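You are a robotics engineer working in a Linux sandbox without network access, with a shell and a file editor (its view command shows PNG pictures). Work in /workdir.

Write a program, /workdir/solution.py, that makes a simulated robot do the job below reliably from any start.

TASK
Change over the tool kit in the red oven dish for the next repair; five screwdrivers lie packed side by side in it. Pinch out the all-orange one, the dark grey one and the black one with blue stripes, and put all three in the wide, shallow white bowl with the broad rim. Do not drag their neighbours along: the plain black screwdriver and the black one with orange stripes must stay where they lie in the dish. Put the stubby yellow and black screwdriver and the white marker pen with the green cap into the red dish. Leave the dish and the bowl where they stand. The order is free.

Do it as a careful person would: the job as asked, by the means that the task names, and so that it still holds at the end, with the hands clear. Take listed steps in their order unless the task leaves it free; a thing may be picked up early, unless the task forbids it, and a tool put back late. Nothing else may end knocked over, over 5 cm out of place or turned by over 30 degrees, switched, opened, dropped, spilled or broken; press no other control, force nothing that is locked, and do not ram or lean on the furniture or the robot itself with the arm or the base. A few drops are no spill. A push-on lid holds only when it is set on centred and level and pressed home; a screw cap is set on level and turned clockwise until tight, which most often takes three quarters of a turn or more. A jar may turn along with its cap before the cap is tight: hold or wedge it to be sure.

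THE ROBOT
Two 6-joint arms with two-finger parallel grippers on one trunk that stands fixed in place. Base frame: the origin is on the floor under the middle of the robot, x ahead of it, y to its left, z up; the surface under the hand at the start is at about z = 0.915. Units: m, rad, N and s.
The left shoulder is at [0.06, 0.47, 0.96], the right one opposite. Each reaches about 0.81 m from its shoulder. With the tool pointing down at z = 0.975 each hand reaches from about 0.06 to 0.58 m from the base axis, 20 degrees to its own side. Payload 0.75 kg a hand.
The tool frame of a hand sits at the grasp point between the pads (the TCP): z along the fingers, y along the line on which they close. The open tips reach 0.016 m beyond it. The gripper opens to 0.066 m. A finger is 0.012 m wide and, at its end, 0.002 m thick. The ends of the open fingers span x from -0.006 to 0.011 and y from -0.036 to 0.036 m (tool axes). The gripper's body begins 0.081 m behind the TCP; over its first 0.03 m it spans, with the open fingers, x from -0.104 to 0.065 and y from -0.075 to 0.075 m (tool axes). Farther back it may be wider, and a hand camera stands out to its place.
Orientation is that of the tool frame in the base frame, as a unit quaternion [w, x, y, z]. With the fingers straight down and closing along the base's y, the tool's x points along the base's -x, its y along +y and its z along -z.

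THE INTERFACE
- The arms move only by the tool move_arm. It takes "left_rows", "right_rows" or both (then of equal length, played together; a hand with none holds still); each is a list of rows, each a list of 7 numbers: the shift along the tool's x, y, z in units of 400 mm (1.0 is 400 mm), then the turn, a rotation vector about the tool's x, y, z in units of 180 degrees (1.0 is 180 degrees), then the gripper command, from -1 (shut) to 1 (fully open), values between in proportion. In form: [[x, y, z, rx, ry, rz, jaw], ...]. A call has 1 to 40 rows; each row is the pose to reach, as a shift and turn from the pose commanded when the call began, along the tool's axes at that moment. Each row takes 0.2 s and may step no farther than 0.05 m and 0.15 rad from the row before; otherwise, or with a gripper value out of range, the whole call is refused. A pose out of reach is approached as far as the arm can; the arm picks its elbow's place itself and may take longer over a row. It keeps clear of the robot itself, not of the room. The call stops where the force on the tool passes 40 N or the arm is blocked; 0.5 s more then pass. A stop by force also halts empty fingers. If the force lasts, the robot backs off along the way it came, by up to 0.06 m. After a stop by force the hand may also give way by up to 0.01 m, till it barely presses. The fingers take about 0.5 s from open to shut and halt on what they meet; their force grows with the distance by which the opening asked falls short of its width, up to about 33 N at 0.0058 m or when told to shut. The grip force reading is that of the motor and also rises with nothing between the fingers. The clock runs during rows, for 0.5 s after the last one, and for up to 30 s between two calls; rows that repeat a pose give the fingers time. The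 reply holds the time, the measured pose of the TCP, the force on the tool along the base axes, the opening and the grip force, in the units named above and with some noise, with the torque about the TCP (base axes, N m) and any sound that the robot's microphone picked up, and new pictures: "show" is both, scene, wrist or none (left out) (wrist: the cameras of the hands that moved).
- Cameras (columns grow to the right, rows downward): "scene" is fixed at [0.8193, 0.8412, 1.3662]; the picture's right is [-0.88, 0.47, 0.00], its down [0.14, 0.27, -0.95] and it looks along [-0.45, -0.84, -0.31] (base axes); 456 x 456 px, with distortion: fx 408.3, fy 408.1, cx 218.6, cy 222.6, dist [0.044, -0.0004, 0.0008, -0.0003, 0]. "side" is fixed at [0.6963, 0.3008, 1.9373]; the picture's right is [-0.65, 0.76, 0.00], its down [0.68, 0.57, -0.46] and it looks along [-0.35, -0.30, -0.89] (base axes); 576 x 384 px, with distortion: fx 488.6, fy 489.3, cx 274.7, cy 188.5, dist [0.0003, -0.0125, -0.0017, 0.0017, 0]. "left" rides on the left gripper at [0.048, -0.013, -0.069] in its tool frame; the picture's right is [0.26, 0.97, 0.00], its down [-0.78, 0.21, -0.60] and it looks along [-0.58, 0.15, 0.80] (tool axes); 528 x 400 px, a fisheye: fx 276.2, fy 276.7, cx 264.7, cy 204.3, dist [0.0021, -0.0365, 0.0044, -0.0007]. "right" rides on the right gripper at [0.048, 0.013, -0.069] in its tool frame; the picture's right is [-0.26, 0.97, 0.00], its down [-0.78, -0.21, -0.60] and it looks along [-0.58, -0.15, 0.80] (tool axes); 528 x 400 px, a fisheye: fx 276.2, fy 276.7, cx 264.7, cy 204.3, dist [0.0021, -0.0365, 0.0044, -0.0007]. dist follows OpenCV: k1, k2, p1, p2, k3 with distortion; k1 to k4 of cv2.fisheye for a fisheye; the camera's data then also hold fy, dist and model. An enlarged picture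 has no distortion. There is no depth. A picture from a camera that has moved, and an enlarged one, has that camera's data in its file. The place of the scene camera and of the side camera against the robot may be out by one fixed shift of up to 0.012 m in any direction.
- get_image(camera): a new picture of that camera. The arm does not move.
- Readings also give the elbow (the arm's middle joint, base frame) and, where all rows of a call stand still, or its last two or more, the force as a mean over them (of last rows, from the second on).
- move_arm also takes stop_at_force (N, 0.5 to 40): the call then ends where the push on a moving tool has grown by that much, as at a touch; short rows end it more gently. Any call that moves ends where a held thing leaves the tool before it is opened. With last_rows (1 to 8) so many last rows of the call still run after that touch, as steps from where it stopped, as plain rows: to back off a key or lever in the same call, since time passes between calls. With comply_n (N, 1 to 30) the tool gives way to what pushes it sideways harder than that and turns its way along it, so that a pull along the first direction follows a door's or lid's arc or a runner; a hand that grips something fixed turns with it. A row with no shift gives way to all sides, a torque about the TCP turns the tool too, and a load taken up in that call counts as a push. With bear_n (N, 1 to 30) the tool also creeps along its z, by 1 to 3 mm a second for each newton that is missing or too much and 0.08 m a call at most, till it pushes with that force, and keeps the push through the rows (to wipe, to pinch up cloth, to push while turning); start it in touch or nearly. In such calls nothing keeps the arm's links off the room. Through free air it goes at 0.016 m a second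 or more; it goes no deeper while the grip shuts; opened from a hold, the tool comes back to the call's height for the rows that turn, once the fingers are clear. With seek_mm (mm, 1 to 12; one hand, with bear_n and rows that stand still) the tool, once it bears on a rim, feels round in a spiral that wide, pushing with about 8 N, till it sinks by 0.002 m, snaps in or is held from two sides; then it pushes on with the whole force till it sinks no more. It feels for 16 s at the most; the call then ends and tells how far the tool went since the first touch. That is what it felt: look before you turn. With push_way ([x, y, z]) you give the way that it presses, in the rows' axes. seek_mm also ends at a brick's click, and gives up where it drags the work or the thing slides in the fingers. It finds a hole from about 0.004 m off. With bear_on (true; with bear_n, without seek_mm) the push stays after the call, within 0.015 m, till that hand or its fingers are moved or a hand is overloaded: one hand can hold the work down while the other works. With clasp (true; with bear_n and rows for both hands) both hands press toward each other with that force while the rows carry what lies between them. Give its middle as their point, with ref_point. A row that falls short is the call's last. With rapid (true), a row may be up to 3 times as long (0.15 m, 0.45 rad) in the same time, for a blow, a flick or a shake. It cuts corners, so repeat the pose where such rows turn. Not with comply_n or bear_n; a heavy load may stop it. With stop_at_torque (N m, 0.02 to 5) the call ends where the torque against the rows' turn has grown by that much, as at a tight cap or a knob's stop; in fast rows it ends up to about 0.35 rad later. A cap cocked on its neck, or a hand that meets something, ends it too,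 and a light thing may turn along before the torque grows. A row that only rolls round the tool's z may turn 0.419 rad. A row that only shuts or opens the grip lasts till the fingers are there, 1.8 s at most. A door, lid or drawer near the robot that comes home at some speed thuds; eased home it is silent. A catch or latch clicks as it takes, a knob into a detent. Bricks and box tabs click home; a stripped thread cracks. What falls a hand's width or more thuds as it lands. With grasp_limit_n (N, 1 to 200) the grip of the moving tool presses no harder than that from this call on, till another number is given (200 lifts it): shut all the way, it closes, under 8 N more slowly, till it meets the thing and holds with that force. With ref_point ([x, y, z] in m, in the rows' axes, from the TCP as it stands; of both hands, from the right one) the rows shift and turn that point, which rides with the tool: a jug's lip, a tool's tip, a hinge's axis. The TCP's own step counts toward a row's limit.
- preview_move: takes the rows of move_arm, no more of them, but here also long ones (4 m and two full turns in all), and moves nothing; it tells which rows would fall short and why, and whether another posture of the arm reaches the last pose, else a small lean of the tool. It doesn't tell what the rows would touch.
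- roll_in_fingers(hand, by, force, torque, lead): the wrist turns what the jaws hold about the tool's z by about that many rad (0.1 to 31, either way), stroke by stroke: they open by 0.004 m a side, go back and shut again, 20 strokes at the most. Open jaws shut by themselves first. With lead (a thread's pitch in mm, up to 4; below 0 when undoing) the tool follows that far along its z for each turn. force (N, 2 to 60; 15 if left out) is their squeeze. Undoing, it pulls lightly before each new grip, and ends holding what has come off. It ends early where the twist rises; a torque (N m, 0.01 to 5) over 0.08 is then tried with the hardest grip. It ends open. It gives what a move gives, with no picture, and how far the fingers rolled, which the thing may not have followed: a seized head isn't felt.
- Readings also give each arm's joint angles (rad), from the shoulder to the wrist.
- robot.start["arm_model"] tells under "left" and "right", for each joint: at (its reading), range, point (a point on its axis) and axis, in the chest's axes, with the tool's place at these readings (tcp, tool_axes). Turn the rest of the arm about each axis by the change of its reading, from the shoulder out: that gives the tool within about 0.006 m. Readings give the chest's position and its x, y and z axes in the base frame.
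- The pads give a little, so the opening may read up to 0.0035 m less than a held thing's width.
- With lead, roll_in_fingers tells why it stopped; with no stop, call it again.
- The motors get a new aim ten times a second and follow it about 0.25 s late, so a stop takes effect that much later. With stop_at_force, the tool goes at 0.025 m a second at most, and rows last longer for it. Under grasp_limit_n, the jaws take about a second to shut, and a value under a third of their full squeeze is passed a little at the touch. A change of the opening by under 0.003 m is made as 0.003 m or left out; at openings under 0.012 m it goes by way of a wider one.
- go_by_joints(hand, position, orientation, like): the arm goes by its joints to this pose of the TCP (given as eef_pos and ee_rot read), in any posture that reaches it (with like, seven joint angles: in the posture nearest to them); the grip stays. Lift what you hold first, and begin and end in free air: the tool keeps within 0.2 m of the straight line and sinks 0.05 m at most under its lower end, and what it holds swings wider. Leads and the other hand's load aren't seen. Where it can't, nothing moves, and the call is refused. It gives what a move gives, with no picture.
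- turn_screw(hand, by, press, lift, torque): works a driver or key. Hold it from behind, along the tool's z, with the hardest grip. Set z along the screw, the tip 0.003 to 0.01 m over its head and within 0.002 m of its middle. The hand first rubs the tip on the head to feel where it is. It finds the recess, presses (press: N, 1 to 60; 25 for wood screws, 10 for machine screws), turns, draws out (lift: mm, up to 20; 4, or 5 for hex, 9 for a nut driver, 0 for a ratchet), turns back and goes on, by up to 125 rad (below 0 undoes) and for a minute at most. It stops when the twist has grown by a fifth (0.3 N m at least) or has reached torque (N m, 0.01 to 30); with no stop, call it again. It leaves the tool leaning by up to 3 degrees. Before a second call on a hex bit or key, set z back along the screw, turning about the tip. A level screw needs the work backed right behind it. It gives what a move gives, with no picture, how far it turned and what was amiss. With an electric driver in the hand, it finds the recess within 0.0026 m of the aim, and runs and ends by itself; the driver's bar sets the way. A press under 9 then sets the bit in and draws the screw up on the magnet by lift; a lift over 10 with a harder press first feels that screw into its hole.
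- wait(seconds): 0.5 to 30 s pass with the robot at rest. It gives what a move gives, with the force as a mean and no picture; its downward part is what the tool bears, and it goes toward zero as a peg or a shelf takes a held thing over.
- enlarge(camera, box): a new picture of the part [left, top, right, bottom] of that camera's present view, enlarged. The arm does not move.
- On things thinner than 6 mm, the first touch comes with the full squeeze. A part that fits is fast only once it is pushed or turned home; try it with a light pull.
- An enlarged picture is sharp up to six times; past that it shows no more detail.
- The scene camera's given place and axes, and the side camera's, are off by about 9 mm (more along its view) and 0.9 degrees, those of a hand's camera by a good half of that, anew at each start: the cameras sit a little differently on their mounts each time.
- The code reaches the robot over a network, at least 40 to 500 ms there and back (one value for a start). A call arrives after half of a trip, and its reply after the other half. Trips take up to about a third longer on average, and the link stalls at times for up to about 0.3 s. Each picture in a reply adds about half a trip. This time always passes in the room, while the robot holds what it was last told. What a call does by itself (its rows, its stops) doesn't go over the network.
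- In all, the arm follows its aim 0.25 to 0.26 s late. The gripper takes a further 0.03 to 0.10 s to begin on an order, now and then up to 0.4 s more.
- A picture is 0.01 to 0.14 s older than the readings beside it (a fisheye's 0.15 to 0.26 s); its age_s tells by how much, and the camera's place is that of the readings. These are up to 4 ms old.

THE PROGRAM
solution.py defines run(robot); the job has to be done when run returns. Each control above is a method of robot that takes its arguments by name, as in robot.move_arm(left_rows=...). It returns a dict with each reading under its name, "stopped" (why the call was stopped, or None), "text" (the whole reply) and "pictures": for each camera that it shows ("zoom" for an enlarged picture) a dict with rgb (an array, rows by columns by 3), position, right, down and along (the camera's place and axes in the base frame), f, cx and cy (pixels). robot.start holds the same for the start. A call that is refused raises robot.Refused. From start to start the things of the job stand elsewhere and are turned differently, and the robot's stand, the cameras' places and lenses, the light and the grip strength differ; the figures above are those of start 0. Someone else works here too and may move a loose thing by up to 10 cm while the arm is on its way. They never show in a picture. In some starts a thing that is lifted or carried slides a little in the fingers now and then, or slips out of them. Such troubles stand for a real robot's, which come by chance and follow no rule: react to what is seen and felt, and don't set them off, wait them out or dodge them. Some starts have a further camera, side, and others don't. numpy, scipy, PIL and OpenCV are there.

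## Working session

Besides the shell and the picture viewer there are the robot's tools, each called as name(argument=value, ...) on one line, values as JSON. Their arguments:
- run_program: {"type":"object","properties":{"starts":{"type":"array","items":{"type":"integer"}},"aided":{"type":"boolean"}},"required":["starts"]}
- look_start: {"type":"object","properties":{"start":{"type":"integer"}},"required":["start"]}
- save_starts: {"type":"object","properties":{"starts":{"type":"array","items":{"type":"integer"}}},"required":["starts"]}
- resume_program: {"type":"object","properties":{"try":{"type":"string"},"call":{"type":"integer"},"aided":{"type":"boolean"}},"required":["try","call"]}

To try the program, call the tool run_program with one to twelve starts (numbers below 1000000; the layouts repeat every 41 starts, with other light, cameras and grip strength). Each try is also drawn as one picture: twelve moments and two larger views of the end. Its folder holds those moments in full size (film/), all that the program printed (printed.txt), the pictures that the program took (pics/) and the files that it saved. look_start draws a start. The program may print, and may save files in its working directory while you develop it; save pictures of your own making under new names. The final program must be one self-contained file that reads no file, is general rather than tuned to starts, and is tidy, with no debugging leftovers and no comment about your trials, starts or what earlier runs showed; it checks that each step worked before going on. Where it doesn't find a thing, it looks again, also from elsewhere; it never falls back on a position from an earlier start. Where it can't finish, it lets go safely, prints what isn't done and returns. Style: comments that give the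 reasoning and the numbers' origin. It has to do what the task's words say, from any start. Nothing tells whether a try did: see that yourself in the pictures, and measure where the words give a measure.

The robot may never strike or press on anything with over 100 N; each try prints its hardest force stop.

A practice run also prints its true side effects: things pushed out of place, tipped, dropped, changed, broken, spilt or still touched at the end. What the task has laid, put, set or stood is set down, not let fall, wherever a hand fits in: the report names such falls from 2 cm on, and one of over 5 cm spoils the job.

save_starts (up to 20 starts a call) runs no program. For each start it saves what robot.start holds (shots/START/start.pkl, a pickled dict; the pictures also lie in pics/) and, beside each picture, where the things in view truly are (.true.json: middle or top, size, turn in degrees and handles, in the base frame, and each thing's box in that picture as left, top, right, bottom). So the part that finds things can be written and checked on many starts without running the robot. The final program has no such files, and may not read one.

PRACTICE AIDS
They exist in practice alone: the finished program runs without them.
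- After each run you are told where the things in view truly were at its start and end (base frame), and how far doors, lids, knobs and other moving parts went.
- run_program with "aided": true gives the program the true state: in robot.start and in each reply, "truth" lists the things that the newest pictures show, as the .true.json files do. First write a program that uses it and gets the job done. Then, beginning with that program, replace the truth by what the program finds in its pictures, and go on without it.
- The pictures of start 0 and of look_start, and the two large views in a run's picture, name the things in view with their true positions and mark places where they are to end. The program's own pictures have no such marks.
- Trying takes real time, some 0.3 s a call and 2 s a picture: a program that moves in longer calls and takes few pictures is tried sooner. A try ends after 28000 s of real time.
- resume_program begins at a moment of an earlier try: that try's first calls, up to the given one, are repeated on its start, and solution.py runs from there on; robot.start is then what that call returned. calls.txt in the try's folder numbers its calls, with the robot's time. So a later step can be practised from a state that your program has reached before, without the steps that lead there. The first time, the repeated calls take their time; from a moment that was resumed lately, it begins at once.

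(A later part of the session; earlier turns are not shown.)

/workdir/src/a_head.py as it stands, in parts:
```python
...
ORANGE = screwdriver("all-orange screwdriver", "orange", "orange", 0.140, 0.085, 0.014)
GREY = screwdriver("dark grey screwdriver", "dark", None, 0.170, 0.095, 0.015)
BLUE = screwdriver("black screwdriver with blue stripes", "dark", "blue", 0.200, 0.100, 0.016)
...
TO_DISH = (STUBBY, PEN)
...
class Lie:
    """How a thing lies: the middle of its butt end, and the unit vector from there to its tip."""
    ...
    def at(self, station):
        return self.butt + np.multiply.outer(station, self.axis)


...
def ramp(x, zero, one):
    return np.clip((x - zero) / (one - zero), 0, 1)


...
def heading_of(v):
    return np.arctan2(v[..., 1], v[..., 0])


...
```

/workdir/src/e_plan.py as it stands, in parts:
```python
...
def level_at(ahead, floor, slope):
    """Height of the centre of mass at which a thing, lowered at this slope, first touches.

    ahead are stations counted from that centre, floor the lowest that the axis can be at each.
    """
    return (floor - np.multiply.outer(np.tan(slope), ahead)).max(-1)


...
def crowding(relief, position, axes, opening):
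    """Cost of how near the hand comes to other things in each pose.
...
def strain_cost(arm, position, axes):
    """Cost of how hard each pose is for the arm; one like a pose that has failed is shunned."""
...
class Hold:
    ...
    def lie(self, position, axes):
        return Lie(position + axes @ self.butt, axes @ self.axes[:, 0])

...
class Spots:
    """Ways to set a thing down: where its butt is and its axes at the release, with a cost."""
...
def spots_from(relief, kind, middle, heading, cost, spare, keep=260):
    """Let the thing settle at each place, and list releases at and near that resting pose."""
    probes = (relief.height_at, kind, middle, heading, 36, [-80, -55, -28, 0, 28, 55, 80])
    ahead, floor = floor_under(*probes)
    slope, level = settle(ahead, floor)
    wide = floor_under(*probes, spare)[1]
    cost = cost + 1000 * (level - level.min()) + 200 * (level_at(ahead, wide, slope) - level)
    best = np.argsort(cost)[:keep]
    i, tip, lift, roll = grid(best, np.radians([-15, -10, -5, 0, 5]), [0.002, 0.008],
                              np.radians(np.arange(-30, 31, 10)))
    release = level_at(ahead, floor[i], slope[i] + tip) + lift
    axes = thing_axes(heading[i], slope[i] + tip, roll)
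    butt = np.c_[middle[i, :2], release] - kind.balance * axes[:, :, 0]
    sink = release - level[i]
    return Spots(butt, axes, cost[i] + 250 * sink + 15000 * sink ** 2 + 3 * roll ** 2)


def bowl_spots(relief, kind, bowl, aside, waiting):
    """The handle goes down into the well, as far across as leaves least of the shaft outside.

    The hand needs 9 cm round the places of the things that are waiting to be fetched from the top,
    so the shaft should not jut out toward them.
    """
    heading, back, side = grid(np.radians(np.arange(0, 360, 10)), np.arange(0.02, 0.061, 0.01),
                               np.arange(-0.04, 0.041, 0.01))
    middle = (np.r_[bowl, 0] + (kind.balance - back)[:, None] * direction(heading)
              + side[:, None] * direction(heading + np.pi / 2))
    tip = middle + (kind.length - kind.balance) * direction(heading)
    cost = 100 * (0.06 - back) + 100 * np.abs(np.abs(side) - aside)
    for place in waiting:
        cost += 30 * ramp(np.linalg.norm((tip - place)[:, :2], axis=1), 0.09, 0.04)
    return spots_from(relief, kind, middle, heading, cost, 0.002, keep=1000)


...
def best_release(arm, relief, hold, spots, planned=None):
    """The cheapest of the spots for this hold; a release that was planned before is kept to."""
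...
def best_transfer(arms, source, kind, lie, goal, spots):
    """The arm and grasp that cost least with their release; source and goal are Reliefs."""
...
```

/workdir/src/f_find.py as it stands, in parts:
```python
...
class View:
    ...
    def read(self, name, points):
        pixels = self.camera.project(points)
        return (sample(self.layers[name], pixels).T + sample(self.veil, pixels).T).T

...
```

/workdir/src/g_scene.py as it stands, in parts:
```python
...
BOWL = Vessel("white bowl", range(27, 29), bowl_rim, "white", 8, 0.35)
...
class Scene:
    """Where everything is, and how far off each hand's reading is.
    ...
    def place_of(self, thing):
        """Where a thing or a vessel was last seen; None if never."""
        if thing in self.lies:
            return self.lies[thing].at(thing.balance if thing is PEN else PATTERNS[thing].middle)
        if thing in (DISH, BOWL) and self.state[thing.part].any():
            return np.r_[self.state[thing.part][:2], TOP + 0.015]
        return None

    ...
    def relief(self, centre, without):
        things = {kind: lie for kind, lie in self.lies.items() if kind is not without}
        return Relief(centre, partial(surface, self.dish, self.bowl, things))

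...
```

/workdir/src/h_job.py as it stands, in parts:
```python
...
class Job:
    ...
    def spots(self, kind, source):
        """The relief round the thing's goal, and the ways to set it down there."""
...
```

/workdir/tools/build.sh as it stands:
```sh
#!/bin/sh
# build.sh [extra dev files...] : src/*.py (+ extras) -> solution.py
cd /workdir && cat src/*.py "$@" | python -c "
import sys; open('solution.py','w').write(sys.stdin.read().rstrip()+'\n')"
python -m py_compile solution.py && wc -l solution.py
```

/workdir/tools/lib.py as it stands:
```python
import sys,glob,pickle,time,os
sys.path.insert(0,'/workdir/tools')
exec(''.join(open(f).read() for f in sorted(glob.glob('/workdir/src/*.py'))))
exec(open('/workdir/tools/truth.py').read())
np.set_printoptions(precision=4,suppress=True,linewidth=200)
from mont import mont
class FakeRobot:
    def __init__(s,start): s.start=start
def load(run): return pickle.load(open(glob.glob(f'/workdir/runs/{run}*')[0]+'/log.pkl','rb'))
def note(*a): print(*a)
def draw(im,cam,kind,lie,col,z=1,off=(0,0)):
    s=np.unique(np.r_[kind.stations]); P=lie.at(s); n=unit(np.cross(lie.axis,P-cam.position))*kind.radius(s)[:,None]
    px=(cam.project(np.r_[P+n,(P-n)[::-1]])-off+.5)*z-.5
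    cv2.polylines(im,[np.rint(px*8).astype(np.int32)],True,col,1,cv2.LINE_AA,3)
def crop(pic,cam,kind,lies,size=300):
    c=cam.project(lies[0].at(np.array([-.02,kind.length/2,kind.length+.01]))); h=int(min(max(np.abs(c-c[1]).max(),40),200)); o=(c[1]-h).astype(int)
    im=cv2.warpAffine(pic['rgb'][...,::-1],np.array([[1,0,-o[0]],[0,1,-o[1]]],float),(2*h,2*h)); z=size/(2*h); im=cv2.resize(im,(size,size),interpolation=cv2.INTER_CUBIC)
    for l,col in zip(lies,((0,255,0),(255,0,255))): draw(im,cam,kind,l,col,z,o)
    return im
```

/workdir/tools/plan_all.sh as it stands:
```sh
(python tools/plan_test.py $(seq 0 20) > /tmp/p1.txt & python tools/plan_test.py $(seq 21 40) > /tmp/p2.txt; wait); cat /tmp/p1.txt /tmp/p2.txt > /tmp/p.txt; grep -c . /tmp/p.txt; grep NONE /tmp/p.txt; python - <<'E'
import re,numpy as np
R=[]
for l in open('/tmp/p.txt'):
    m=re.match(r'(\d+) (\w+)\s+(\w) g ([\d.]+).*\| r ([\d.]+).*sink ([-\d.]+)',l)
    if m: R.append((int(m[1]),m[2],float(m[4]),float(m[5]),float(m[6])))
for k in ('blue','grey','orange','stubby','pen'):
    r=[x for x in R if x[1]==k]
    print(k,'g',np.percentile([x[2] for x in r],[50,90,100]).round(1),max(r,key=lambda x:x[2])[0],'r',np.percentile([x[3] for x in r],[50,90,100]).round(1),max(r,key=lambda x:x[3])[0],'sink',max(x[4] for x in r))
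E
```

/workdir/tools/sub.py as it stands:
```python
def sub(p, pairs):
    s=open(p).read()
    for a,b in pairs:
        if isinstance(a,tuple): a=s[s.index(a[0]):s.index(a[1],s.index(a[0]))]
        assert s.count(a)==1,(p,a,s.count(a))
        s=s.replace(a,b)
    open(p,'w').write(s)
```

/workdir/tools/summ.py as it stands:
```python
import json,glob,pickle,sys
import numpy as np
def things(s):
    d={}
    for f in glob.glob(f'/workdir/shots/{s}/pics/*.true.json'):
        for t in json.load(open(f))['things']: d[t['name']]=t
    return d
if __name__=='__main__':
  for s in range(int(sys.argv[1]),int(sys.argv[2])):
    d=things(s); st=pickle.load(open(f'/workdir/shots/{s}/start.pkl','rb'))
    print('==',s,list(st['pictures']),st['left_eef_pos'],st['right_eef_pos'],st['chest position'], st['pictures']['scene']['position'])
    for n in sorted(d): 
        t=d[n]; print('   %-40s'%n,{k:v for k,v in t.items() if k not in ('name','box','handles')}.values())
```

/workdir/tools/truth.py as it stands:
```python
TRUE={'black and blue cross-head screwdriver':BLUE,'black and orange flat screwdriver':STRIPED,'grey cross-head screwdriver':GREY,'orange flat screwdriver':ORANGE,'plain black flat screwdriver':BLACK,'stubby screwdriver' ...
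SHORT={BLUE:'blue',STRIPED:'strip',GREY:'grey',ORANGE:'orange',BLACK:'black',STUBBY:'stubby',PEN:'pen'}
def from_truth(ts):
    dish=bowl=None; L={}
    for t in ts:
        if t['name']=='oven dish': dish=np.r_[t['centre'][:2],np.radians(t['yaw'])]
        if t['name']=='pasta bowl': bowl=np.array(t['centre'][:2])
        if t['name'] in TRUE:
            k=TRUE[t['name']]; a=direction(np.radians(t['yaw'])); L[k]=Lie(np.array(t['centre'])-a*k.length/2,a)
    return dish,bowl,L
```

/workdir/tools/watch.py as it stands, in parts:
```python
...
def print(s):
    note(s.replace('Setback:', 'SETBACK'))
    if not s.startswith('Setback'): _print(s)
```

View /workdir/view/a.png

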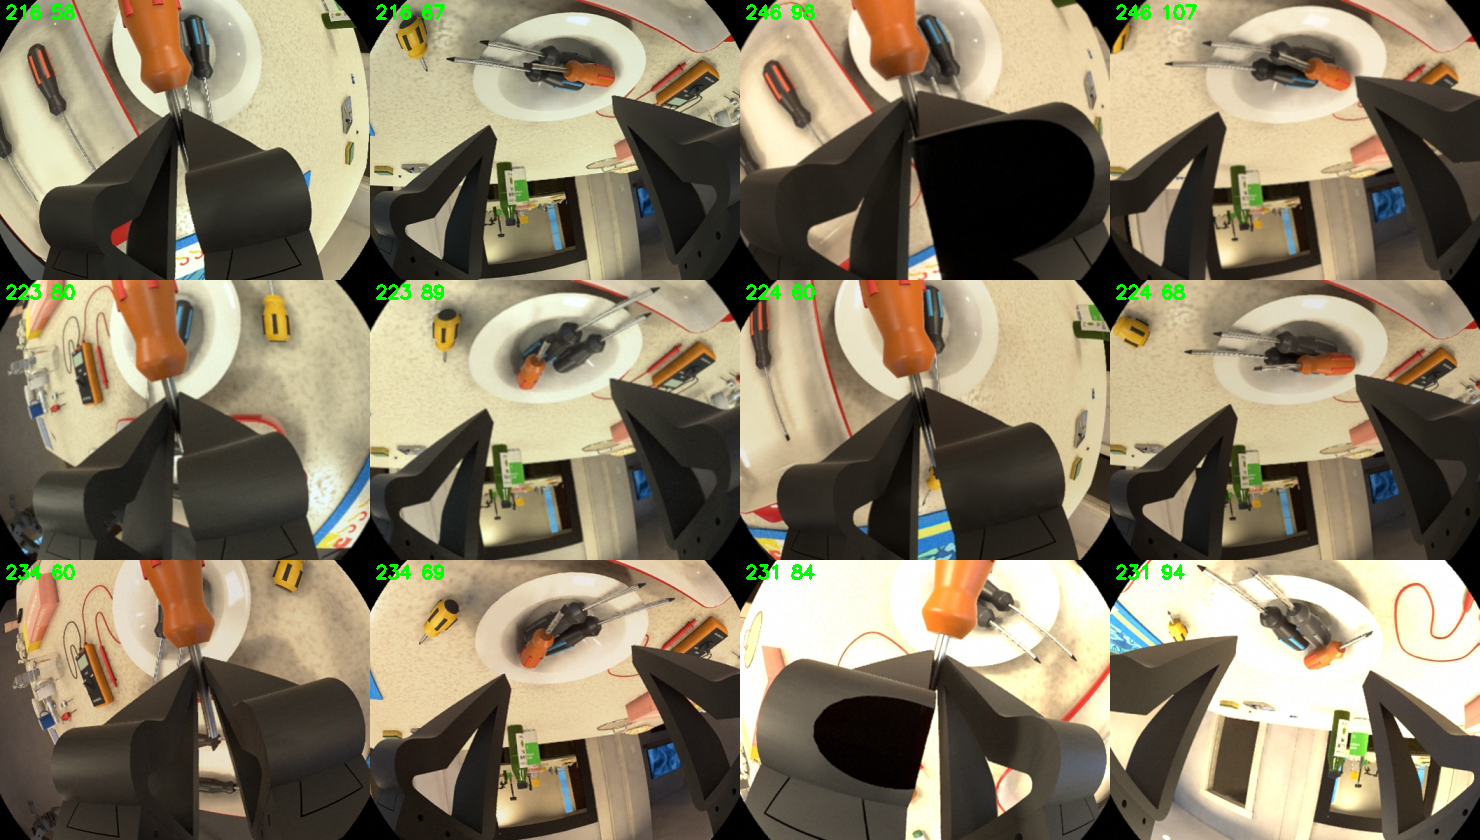

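```bash
cd /workdir && cat tools/plan_test.py; cat > /tmp/slot.py <<'E'
exec(open('/workdir/tools/lib.py').read())
if os.environ.get('PATCH'): exec(open(os.environ['PATCH']).read())
for run in sys.argv[1:]:
    L=load(run); N=open(glob.glob(f'runs/{run}*')[0]+'/notes.txt').read().split('\n')
    i=int([l for l in N if '== plan orange' in l][-1].split()[0]); i2=[int(l.split()[0]) for l in N if 'inhand' in l and int(l.split()[0])>i][0]; T={}
    for m,kw,r in L[:i+1]: T.update({t['name']:t for t in r.get('truth') or []})
    snap=[s for s in pickle.load(open(glob.glob(f'runs/{run}*')[0]+'/snap.pkl','rb')) if s['i']<=i2][-1]
    d,b,Lt=from_truth(T.values()); INV={v:k for k,v in SHORT.items()}
    S=Scene(FakeRobot(L[0][2])); S.state[24:]=np.r_[d,b] ; lies={INV[n]:Lie(*l) for n,l in snap['lies'].items()}; lies[ORANGE]=Lt[ORANGE]; S.lies=lies; S.lost=set()
    for A in S.arms: A.error=np.zeros(12)
    goal=S.relief(S.place_of(BOWL),ORANGE); spots=bowl_spots(goal,ORANGE,S.bowl,.03,[S.place_of(k) for k in TO_DISH])
    mid=spots.butt+.07*spots.axes[:,:,0]; ax=lies[BLUE].axis; side=(mid[:,:2]-b)@np.array([-ax[1],ax[0]])
    print(run,b,[(SHORT[k],round(1e3*(lies[k].at(.05)[:2]-b)@np.array([-ax[1],ax[0]]))) for k in (BLUE,GREY)],'heading',np.degrees(heading_of(ax)).round())
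    for lab,m in (('left',(side>.02)&(mid[:,2]<.975)),('right',(side<-.02)&(mid[:,2]<.975)),('all',side<9)):
        sp=Spots(spots.butt[m],spots.axes[m],spots.cost[m]); A,g=best_transfer(S.arms,S.relief(S.place_of(ORANGE),ORANGE),ORANGE,lies[ORANGE],goal,sp)
        if A is None: print('  ',lab,m.sum(),None); continue
        r=best_release(A,goal,g.hold,sp); l=g.hold.lie(r.position,r.axes); st=strain_cost(A,r.position[None],r.axes[None])[0]; cr=crowding(goal,r.position[None],r.axes[None],r.opening)[0]
        print('  ',lab,m.sum(),'min spot %.1f'%sp.cost.min(),A.side,'g %.1f r %.1f = strain %.1f crowd %.1f spot %.1f'%(g.cost,r.cost,st,cr,r.cost-st-cr),'mid',l.at(.07).round(3),'h %.0f s %.0f'%(np.degrees(heading_of(l.axis)),np.degrees(np.arcsin(l.axis[2]))))
E
python tools/cap.py 023 >/dev/null; python /tmp/slot.py 019_start216 023_start246 020_start223 019_start224 020_start234 021_start231
```

```text
exec(open('/workdir/tools/lib.py').read())
from summ import things
for s in map(int,sys.argv[1:]):
    r=FakeRobot(pickle.load(open(f'shots/{s}/start.pkl','rb'))); arms=[Arm(r,h) for h in ('left','right')]
    dish,bowl,L=from_truth(things(s).values())
    for kind in (BLUE,GREY,ORANGE,STUBBY,PEN):
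        t0=time.time(); lie=L.pop(kind); rel=Relief(lie.at(kind.balance),partial(surface,dish,bowl,L))
        tob=kind in (BLUE,GREY,ORANGE); goal=Relief(bowl if tob else dish,partial(surface,dish,bowl,L))
        sp=bowl_spots(goal,kind,bowl,0 if kind is BLUE else 0.03,[L[k].at(k.balance) for k in TO_DISH]) if tob else dish_spots(goal,kind,dish,lie.butt)
        a,g=best_transfer(arms,rel,kind,lie,goal,sp)
        if a is None: print(s,kind.name,'NONE'); continue
        rl=best_release(a,goal,g.hold,sp)
        h=g.hold; e=h.lie(rl.position,rl.axes); ref=np.r_[bowl if tob else dish[:2],0]
        a_,f_=floor_under(goal.height_at,kind,e.at(kind.balance)[None],heading_of(e.axis)[None],36,[-80,-55,-28,0,28,55,80]); sl=np.radians(np.arange(-24,25,1)); lv=np.array([level_at(a_,f_,x)[0] for x in sl]); sink=e.at(kind.balance)[2]-lv.min(); d=direction(heading_of(e.axis),sl[lv.argmin()]); L[kind]=Lie(np.r_[e.at(kind.balance)[:2],lv.min()]-kind.balance*d,d)
        print('%d %-6s %s g %.1f st %.3f ax %s op %.3f lean %d b %.2f| r %.1f lean %d b %.2f head %d slope %d com %s mid %.3f sink %.3f t %.1f'%(s,SHORT[kind],a.side[0],g.cost,-(h.butt@h.axes[:,0]),h.axes[::2,0].round(2),g.opening,np.degrees(np.arccos(-g.axes[2,2])),a.posture_for(g.position,g.axes)[2],rl.cost,np.degrees(np.arccos(-rl.axes[2,2])),a.joints(rl.position,rl.axes)[2],np.degrees(heading_of(e.axis)),np.degrees(np.arcsin(e.axis[2])),(e.at(kind.balance)-ref).round(3),np.linalg.norm((e.at(kind.length/2)-ref)[:2]),sink,time.time()-t0))
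019_start216 [ 0.669 -0.082] [('blue', 6), ('grey', -21)] heading -112.0
   left 8232 min spot 5.0 right g 2.9 r 24.2 = strain 7.5 crowd 0.0 spot 16.7 mid [ 0.694 -0.119  0.967] h -120 s -4
   right 5971 min spot 17.3 right g 2.9 r 20.1 = strain 1.1 crowd 0.0 spot 19.0 mid [ 0.628 -0.085  0.967] h -100 s 1
   all 70000 min spot 5.0 right g 2.9 r 20.1 = strain 1.1 crowd 0.0 spot 19.0 mid [ 0.628 -0.085  0.967] h -100 s 1
023_start246 [ 0.67  -0.081] [('blue', 3), ('grey', -25)] heading -107.0
   left 10738 min spot 4.9 right g 8.8 r 19.5 = strain 3.2 crowd 1.0 spot 15.2 mid [ 0.69  -0.127  0.966] h -120 s -2
   right 7497 min spot 13.8 right g 1.4 r 22.8 = strain 0.8 crowd 1.0 spot 21.0 mid [ 0.629 -0.077  0.969] h -110 s -4
   all 70000 min spot 4.9 right g 1.4 r 22.8 = strain 0.8 crowd 1.0 spot 21.0 mid [ 0.629 -0.077  0.969] h -110 s -4
020_start223 [ 0.67  -0.079] [('blue', 31), ('grey', -14)] heading 165.0
   left 2604 min spot 10.9 right g 1.4 r 22.0 = strain 2.0 crowd 1.0 spot 18.9 mid [ 0.66  -0.119  0.974] h 180 s -3
   right 10080 min spot 3.5 right g 2.9 r 27.9 = strain 7.5 crowd 1.5 spot 18.9 mid [ 0.648 -0.034  0.974] h 170 s -8
   all 70000 min spot 3.5 right g 1.4 r 22.0 = strain 2.0 crowd 1.0 spot 18.9 mid [ 0.66  -0.119  0.974] h 180 s -3Traceback (most recent call last):
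  File "/tmp/slot.py", line 11, in <module>
    goal=S.relief(S.place_of(BOWL),ORANGE); spots=bowl_spots(goal,ORANGE,S.bowl,.03,[S.place_of(k) for k in TO_DISH])
                                                  ~~~~~~~~~~^^^^^^^^^^^^^^^^^^^^^^^^^^^^^^^^^^^^^^^^^^^^^^^^^^^^^^^^^
  File "<string>", line 703, in bowl_spots
TypeError: unsupported operand type(s) for -: 'float' and 'NoneType'
```

```bash
cd /workdir && sed -i 's/\[S.place_of(k) for k in TO_DISH\]/[Lt[k].at(.03) for k in TO_DISH if k in Lt]/' /tmp/slot.py && cat > /tmp/pstat.py <<'E'
import re,numpy as np
R=[]
for l in open('/tmp/p.txt'):
    m=re.match(r'(\d+) (\w+)\s+(\w) g ([\d.]+).*\| r ([\d.]+) lean (\d+) b ([\d.]+).*com \[([^\]]*)\] mid ([\d.]+) sink ([-\d.]+)',l)
    if m: R.append((m[2],float(m[4]),float(m[7]),float(m[8].split()[2])-float(m[10])-.915,float(m[9]),float(m[10])))
for k in ('blue','grey','orange'):
    a=np.array([r[1:] for r in R if r[0]==k]); print(k,'bend',np.percentile(a[:,1],[0,10,50]),*[n+str((1e3*np.percentile(a[:,j],[50,75,90,100])).round()) for n,j in (('level',2),('mid r',3),('sink',4))])
E
python /tmp/pstat.py; sed -i 's/cost = cost + 1000 \* (level - level.min())/cost = cost + 2000 * (level - level.min())/' src/e_plan.py; python /tmp/slot.py 019_start216 023_start246 020_start223 019_start224 020_start234 021_start231 | grep -v "left  *[0-9]\|  right [0-9]"; bash tools/plan_all.sh; python /tmp/pstat.py
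```

```text
blue bend [0.38 0.43 0.55] level[33. 33. 35. 39.] mid r[50. 51. 51. 54.] sink[ 8. 17. 17. 18.]
grey bend [0.37 0.54 0.63] level[41. 44. 44. 44.] mid r[39. 47. 47. 53.] sink[ 2.  9. 11. 23.]
orange bend [0.36 0.42 0.49] level[34. 35. 38. 57.] mid r[42. 42. 45. 50.] sink[15. 17. 22. 24.]
019_start216 [ 0.669 -0.082] [('blue', 6), ('grey', -21)] heading -112.0
   all 70000 min spot 5.0 right g 1.4 r 27.4 = strain 9.1 crowd 0.0 spot 18.3 mid [ 0.689 -0.128  0.966] h -120 s -2
023_start246 [ 0.67  -0.081] [('blue', 3), ('grey', -25)] heading -107.0
   all 70000 min spot 5.0 right g 8.8 r 21.8 = strain 3.2 crowd 1.0 spot 17.6 mid [ 0.69  -0.127  0.966] h -120 s -2
020_start223 [ 0.67  -0.079] [('blue', 31), ('grey', -14)] heading 165.0
   all 70000 min spot 4.1 right g 2.9 r 34.2 = strain 2.9 crowd 0.0 spot 31.3 mid [ 0.638 -0.078  0.972] h 160 s -2
019_start224 [ 0.67 -0.08] [('blue', 7), ('grey', -37)] heading -106.0
   all 70000 min spot 5.0 right g 8.8 r 23.6 = strain 6.2 crowd 0.0 spot 17.5 mid [ 0.697 -0.122  0.966] h -110 s -2
020_start234 [ 0.677 -0.143] [('blue', 1), ('grey', 37)] heading 148.0
   all 70000 min spot 4.4 right g 1.4 r 26.6 = strain 6.2 crowd 0.0 spot 20.5 mid [ 0.663 -0.095  0.966] h 160 s -2
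021_start231 [0.683 0.067] [('blue', -2), ('grey', -40)] heading -174.0
   all 70000 min spot 3.7 left g 9.4 r 36.0 = strain 8.6 crowd 2.1 spot 25.4 mid [0.633 0.037 0.971] h 180 s -1
205
blue g [1.7 1.7 9.5] 18 r [13.1 18.7 25.5] 26 sink 0.025
grey g [ 0.4  4.8 15.9] 18 r [14.5 26.2 28.5] 3 sink 0.024
orange g [ 4.8  6.3 17. ] 13 r [18.  25.1 29.9] 27 sink 0.024
stubby g [ 2.2  9.2 21.4] 37 r [1.  1.3 2. ] 9 sink 0.004
pen g [1.6 2.7 5.7] 4 r [ 5.6  6.9 13.9] 37 sink 0.008
blue bend [0.38 0.43 0.57] level[33. 33. 33. 33.] mid r[50. 51. 51. 51.] sink[ 8. 17. 17. 25.]
grey bend [0.4  0.5  0.59] level[36. 39. 41. 44.] mid r[54. 67. 67. 68.] sink[ 8. 21. 24. 24.]
orange bend [0.36 0.43 0.55] level[34. 35. 35. 39.] mid r[42. 50. 50. 56.] sink[15. 16. 17. 24.]
```

```bash
cd /workdir && python - <<'E'
import sys; sys.path.insert(0,'tools')
from sub import sub
sub('src/e_plan.py',[
('''    cost = cost + 2000 * (level - level.min()) + 200 * (level_at(ahead, wide, slope) - level)
''','''    # Where it would rest 2 cm higher than it need, it is on top of another thing.
    higher = level - level.min()
    cost = (cost + 1000 * higher + 20 * ramp(higher, 0.01, 0.02)
            + 200 * (level_at(ahead, wide, slope) - level))
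''')])
E
python /tmp/slot.py 019_start216 023_start246 020_start223 019_start224 020_start234 021_start231 | grep -v "left  *[0-9]\|  right [0-9]"; bash tools/plan_all.sh; python /tmp/pstat.py
```

```text
019_start216 [ 0.669 -0.082] [('blue', 6), ('grey', -21)] heading -112.0
   all 70000 min spot 5.0 right g 1.4 r 25.0 = strain 9.1 crowd 0.0 spot 15.9 mid [ 0.689 -0.128  0.966] h -120 s -2
023_start246 [ 0.67  -0.081] [('blue', 3), ('grey', -25)] heading -107.0
   all 70000 min spot 4.9 right g 8.8 r 19.5 = strain 3.2 crowd 1.0 spot 15.2 mid [ 0.69  -0.127  0.966] h -120 s -2
020_start223 [ 0.67  -0.079] [('blue', 31), ('grey', -14)] heading 165.0
   all 70000 min spot 3.5 right g 2.9 r 25.7 = strain 2.9 crowd 0.0 spot 22.8 mid [ 0.638 -0.078  0.972] h 160 s -2
019_start224 [ 0.67 -0.08] [('blue', 7), ('grey', -37)] heading -106.0
   all 70000 min spot 5.0 right g 8.8 r 21.3 = strain 6.2 crowd 0.0 spot 15.1 mid [ 0.697 -0.122  0.966] h -110 s -2
020_start234 [ 0.677 -0.143] [('blue', 1), ('grey', 37)] heading 148.0
   all 70000 min spot 4.4 right g 1.4 r 22.7 = strain 6.2 crowd 0.0 spot 16.6 mid [ 0.663 -0.095  0.966] h 160 s -2
021_start231 [0.683 0.067] [('blue', -2), ('grey', -40)] heading -174.0
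   all 70000 min spot 3.6 left g 9.4 r 33.7 = strain 8.0 crowd 2.1 spot 23.7 mid [0.647 0.033 0.972] h 170 s -7
205
blue g [1.7 1.7 6.7] 26 r [13.1 18.7 23.7] 26 sink 0.018
grey g [ 0.4  0.4 15.9] 11 r [11.3 20.8 25.6] 26 sink 0.023
orange g [ 4.8  6.3 17. ] 13 r [19.  23.6 25.8] 27 sink 0.024
stubby g [ 2.2  9.2 21.4] 37 r [1.  1.3 2. ] 9 sink 0.004
pen g [1.6 2.7 5.7] 4 r [ 4.9  6.9 14.4] 37 sink 0.008
blue bend [0.38 0.43 0.55] level[33. 33. 35. 39.] mid r[50. 51. 51. 54.] sink[ 8. 17. 17. 18.]
grey bend [0.37 0.54 0.64] level[40. 41. 44. 44.] mid r[39. 47. 53. 53.] sink[ 2. 11. 17. 23.]
orange bend [0.36 0.41 0.48] level[34. 35. 36. 57.] mid r[42. 42. 45. 50.] sink[15. 17. 22. 24.]
```

```bash
cd /workdir && python - <<'E'
import re
for l in open('/tmp/p.txt'):
    m=re.match(r'(\d+) (\w+).*com \[([^\]]*)\] mid ([\d.]+) sink ([-\d.]+)',l)
    if m and m[2]=='orange' and float(m[3].split()[2])-float(m[5])>.958: s=m[1]; print(''.join(x for x in open('/tmp/p.txt') if x.startswith(s+' ') and ('blue' in x or 'grey' in x or 'orange' in x)))
E
grep -E "^13 " /tmp/p.txt | head -3
```

```text
11 blue   r g 1.7 st 0.122 ax [-0.94 -0.34] op 0.025 lean 23 b 1.03| r 18.3 lean 34 b 0.52 head -120 slope 0 com [-0.021  0.004  0.963] mid 0.045 sink 0.009 t 2.0
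11 grey   r g 15.9 st 0.113 ax [ 0.71 -0.71] op 0.025 lean 45 b 1.44| r 9.8 lean 39 b 0.77 head -140 slope 6 com [ 0.011 -0.03   0.954] mid 0.046 sink 0.003 t 2.9
11 orange r g 0.4 st 0.107 ax [-0.94 -0.34] op 0.025 lean 20 b 1.30| r 13.2 lean 39 b 0.78 head -109 slope -6 com [-0.035  0.021  0.976] mid 0.041 sink 0.004 t 2.9

18 blue   r g 1.7 st 0.122 ax [-0.94 -0.34] op 0.025 lean 23 b 1.04| r 19.6 lean 31 b 0.49 head 170 slope 6 com [-0.02  -0.017  0.964] mid 0.054 sink 0.011 t 2.4
18 grey   r g 0.4 st 0.117 ax [-0.94 -0.34] op 0.025 lean 20 b 1.16| r 20.8 lean 37 b 0.51 head 170 slope -2 com [-0.017  0.023  0.969] mid 0.049 sink 0.022 t 2.8
18 orange r g 0.4 st 0.107 ax [-0.94 -0.34] op 0.025 lean 20 b 1.31| r 13.9 lean 39 b 0.81 head 180 slope -5 com [-0.002 -0.04   0.972] mid 0.045 sink 0.002 t 2.6

26 blue   l g 6.7 st 0.121 ax [-0.97 -0.26] op 0.017 lean 33 b 0.64| r 23.7 lean 34 b 0.42 head -170 slope -1 com [-0.02   0.017  0.968] mid 0.054 sink 0.018 t 2.6
26 grey   l g 7.1 st 0.117 ax [-0.94 -0.34] op 0.017 lean 26 b 0.61| r 25.6 lean 37 b 0.37 head 180 slope -2 com [-0.02  -0.02   0.969] mid 0.049 sink 0.023 t 3.2
26 orange l g 4.9 st 0.107 ax [-0.94 -0.34] op 0.025 lean 20 b 0.55| r 12.6 lean 38 b 0.66 head -170 slope -3 com [-0.009  0.039  0.97 ] mid 0.045 sink 0.002 t 2.7

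13 blue   r g 1.7 st 0.122 ax [-0.94 -0.34] op 0.025 lean 23 b 1.03| r 16.5 lean 35 b 0.62 head -120 slope 0 com [-0.017 -0.01   0.964] mid 0.051 sink 0.017 t 2.3
13 grey   r g 0.4 st 0.117 ax [-0.94 -0.34] op 0.025 lean 20 b 1.16| r 19.9 lean 34 b 0.65 head -109 slope 1 com [-0.038  0.013  0.961] mid 0.047 sink 0.002 t 2.7
13 orange r g 17.0 st 0.104 ax [ 0.71 -0.71] op 0.025 lean 45 b 1.52| r 14.1 lean 42 b 0.66 head -140 slope 3 com [ 0.018 -0.024  0.957] mid 0.036 sink 0.008 t 3.3
```

```bash
cd /workdir && python - <<'E'
import sys; sys.path.insert(0,'tools')
from sub import sub
sub('src/e_plan.py',[
('''    cost = 100 * (0.06 - back) + 100 * np.abs(np.abs(side) - aside)
''','''    cost = 100 * (0.06 - back) + 300 * np.abs(np.abs(side) - aside)
''')])
E
python /tmp/slot.py 019_start216 023_start246 020_start223 019_start224 020_start234 021_start231 | grep -v "left  *[0-9]\|  right [0-9]"; bash tools/plan_all.sh; python /tmp/pstat.py;  grep -E "^(11|18|26) " /tmp/p.txt | grep -v "pen\|stubby"
```

```text
019_start216 [ 0.669 -0.082] [('blue', 6), ('grey', -21)] heading -112.0
   all 70000 min spot 7.0 right g 1.4 r 27.0 = strain 9.1 crowd 0.0 spot 17.9 mid [ 0.689 -0.128  0.966] h -120 s -2
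023_start246 [ 0.67  -0.081] [('blue', 3), ('grey', -25)] heading -107.0
   all 70000 min spot 6.9 right g 8.8 r 21.5 = strain 3.2 crowd 1.0 spot 17.2 mid [ 0.69  -0.127  0.966] h -120 s -2
020_start223 [ 0.67  -0.079] [('blue', 31), ('grey', -14)] heading 165.0
   all 70000 min spot 5.5 right g 1.4 r 30.1 = strain 4.8 crowd 0.5 spot 24.8 mid [ 0.638 -0.033  0.976] h 170 s -10
019_start224 [ 0.67 -0.08] [('blue', 7), ('grey', -37)] heading -106.0
   all 70000 min spot 7.0 right g 8.8 r 23.3 = strain 6.2 crowd 0.0 spot 17.1 mid [ 0.697 -0.122  0.966] h -110 s -2
020_start234 [ 0.677 -0.143] [('blue', 1), ('grey', 37)] heading 148.0
   all 70000 min spot 4.4 right g 1.4 r 23.3 = strain 2.5 crowd 1.0 spot 19.7 mid [ 0.669 -0.108  0.97 ] h 160 s -7
021_start231 [0.683 0.067] [('blue', -2), ('grey', -40)] heading -174.0
   all 70000 min spot 3.6 left g 9.4 r 34.7 = strain 8.6 crowd 2.1 spot 24.0 mid [0.633 0.037 0.971] h 180 s -1
205
blue g [1.7 1.7 6.7] 26 r [13.1 20.  25.2] 26 sink 0.024
grey g [0.4 0.4 4.8] 37 r [11.3 21.9 24.2] 32 sink 0.021
orange g [ 4.8  6.3 17. ] 13 r [20.4 25.5 30.1] 26 sink 0.024
stubby g [ 2.2  9.2 21.4] 37 r [1.  1.3 2. ] 9 sink 0.004
pen g [1.6 2.7 5.7] 4 r [ 4.9  6.9 14.4] 37 sink 0.008
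blue bend [0.38 0.42 0.52] level[33. 33. 33. 38.] mid r[50. 50. 51. 80.] sink[ 8. 17. 17. 24.]
grey bend [0.48 0.53 0.61] level[41. 41. 44. 44.] mid r[39. 39. 47. 54.] sink[ 2. 10. 11. 21.]
orange bend [0.36 0.41 0.46] level[34. 35. 36. 39.] mid r[42. 42. 42. 50.] sink[14. 16. 22. 24.]
11 blue   r g 1.7 st 0.122 ax [-0.94 -0.34] op 0.025 lean 23 b 1.03| r 19.0 lean 35 b 0.47 head -130 slope 0 com [-0.011 -0.013  0.964] mid 0.050 sink 0.017 t 2.4
11 grey   r g 0.4 st 0.117 ax [-0.94 -0.34] op 0.025 lean 20 b 1.16| r 13.3 lean 36 b 0.58 head -120 slope -1 com [-0.026  0.015  0.966] mid 0.039 sink 0.011 t 2.4
11 orange r g 4.8 st 0.108 ax [-0.91 -0.42] op 0.025 lean 24 b 1.37| r 18.9 lean 36 b 0.42 head -130 slope 3 com [ 0.015 -0.029  0.959] mid 0.042 sink 0.007 t 3.3
18 blue   r g 1.7 st 0.122 ax [-0.94 -0.34] op 0.025 lean 23 b 1.04| r 21.7 lean 32 b 0.64 head 180 slope 6 com [-0.047 -0.     0.969] mid 0.080 sink 0.016 t 2.2
18 grey   r g 0.4 st 0.117 ax [-0.94 -0.34] op 0.025 lean 20 b 1.16| r 12.2 lean 33 b 0.48 head 180 slope 3 com [-0.    -0.03   0.958] mid 0.039 sink 0.002 t 2.6
18 orange r g 1.9 st 0.113 ax [-0.94 -0.34] op 0.025 lean 20 b 1.33| r 27.0 lean 39 b 0.41 head 170 slope -6 com [0.003 0.03  0.973] mid 0.036 sink 0.024 t 3.3
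26 blue   l g 6.7 st 0.121 ax [-0.97 -0.26] op 0.017 lean 33 b 0.64| r 25.2 lean 35 b 0.46 head 180 slope -4 com [-0.027 -0.     0.972] mid 0.060 sink 0.024 t 2.3
26 grey   l g 3.6 st 0.116 ax [-0.97 -0.26] op 0.025 lean 19 b 0.63| r 18.0 lean 35 b 0.53 head -170 slope -4 com [-0.016  0.028  0.971] mid 0.046 sink 0.017 t 2.8
26 orange l g 4.9 st 0.107 ax [-0.94 -0.34] op 0.025 lean 20 b 0.55| r 30.1 lean 38 b 0.36 head 180 slope -4 com [-0.022 -0.03   0.972] mid 0.050 sink 0.022 t 3.4
```

```bash
cd /workdir && python - <<'E'
import sys; sys.path.insert(0,'tools')
from sub import sub
sub('src/e_plan.py',[
('''    cost = 100 * (0.06 - back) + 300 * np.abs(np.abs(side) - aside)
''','''    cost = (100 * (0.06 - back) + 300 * np.abs(np.abs(side) - aside)
            + 10 * ramp(np.hypot(kind.length / 2 - back, side), 0.06, 0.08))
'''),
('''    """The handle goes down into the well, as far across as leaves least of the shaft outside.

    The hand''','''    """The handle goes down into the well, as far across as leaves least of the shaft outside.

    The well takes three handles side by side if they lie at its middle and one width aside.
    The hand''')])
E
bash tools/plan_all.sh; python /tmp/pstat.py;  grep -E "^(18|26) " /tmp/p.txt | grep -v "pen\|stubby"; awk 'length>100' src/*.py; tools/build.sh tools/truth.py tools/watch.py tools/devlog.py
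```

```text
205
blue g [1.7 1.7 6.7] 26 r [13.1 20.  25.2] 26 sink 0.024
grey g [0.4 0.4 4.8] 37 r [11.3 21.9 24.2] 32 sink 0.021
orange g [ 4.8  6.3 17. ] 13 r [20.  24.  30.1] 26 sink 0.024
stubby g [ 2.2  9.2 21.4] 37 r [1.  1.3 2. ] 9 sink 0.004
pen g [1.6 2.7 5.7] 4 r [ 4.9  6.9 14.4] 37 sink 0.008
blue bend [0.38 0.42 0.51] level[33. 33. 33. 36.] mid r[50. 50. 51. 60.] sink[ 8. 17. 17. 24.]
grey bend [0.49 0.53 0.61] level[41. 41. 44. 44.] mid r[39. 39. 47. 54.] sink[ 2. 10. 11. 21.]
orange bend [0.36 0.42 0.46] level[34. 35. 36. 42.] mid r[42. 42. 42. 50.] sink[14. 16. 22. 24.]
18 blue   r g 1.7 st 0.122 ax [-0.94 -0.34] op 0.025 lean 23 b 1.04| r 23.0 lean 35 b 0.47 head -130 slope 0 com [-0.011 -0.013  0.964] mid 0.050 sink 0.017 t 2.7
18 grey   r g 0.4 st 0.117 ax [-0.94 -0.34] op 0.025 lean 20 b 1.16| r 13.3 lean 36 b 0.58 head -120 slope -1 com [-0.026  0.015  0.966] mid 0.039 sink 0.011 t 2.4
18 orange r g 17.0 st 0.104 ax [ 0.71 -0.71] op 0.025 lean 45 b 1.52| r 18.7 lean 46 b 0.71 head -149 slope 6 com [ 0.013 -0.027  0.963] mid 0.036 sink 0.006 t 4.3
26 blue   l g 6.7 st 0.121 ax [-0.97 -0.26] op 0.017 lean 33 b 0.64| r 25.2 lean 35 b 0.46 head 180 slope -4 com [-0.027 -0.     0.972] mid 0.060 sink 0.024 t 2.5
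26 grey   l g 3.6 st 0.116 ax [-0.97 -0.26] op 0.025 lean 19 b 0.63| r 18.0 lean 35 b 0.53 head -170 slope -4 com [-0.016  0.028  0.971] mid 0.046 sink 0.017 t 2.8
26 orange l g 4.9 st 0.107 ax [-0.94 -0.34] op 0.025 lean 20 b 0.55| r 30.1 lean 38 b 0.36 head 180 slope -4 com [-0.022 -0.03   0.972] mid 0.050 sink 0.022 t 3.4
1880 solution.py
```

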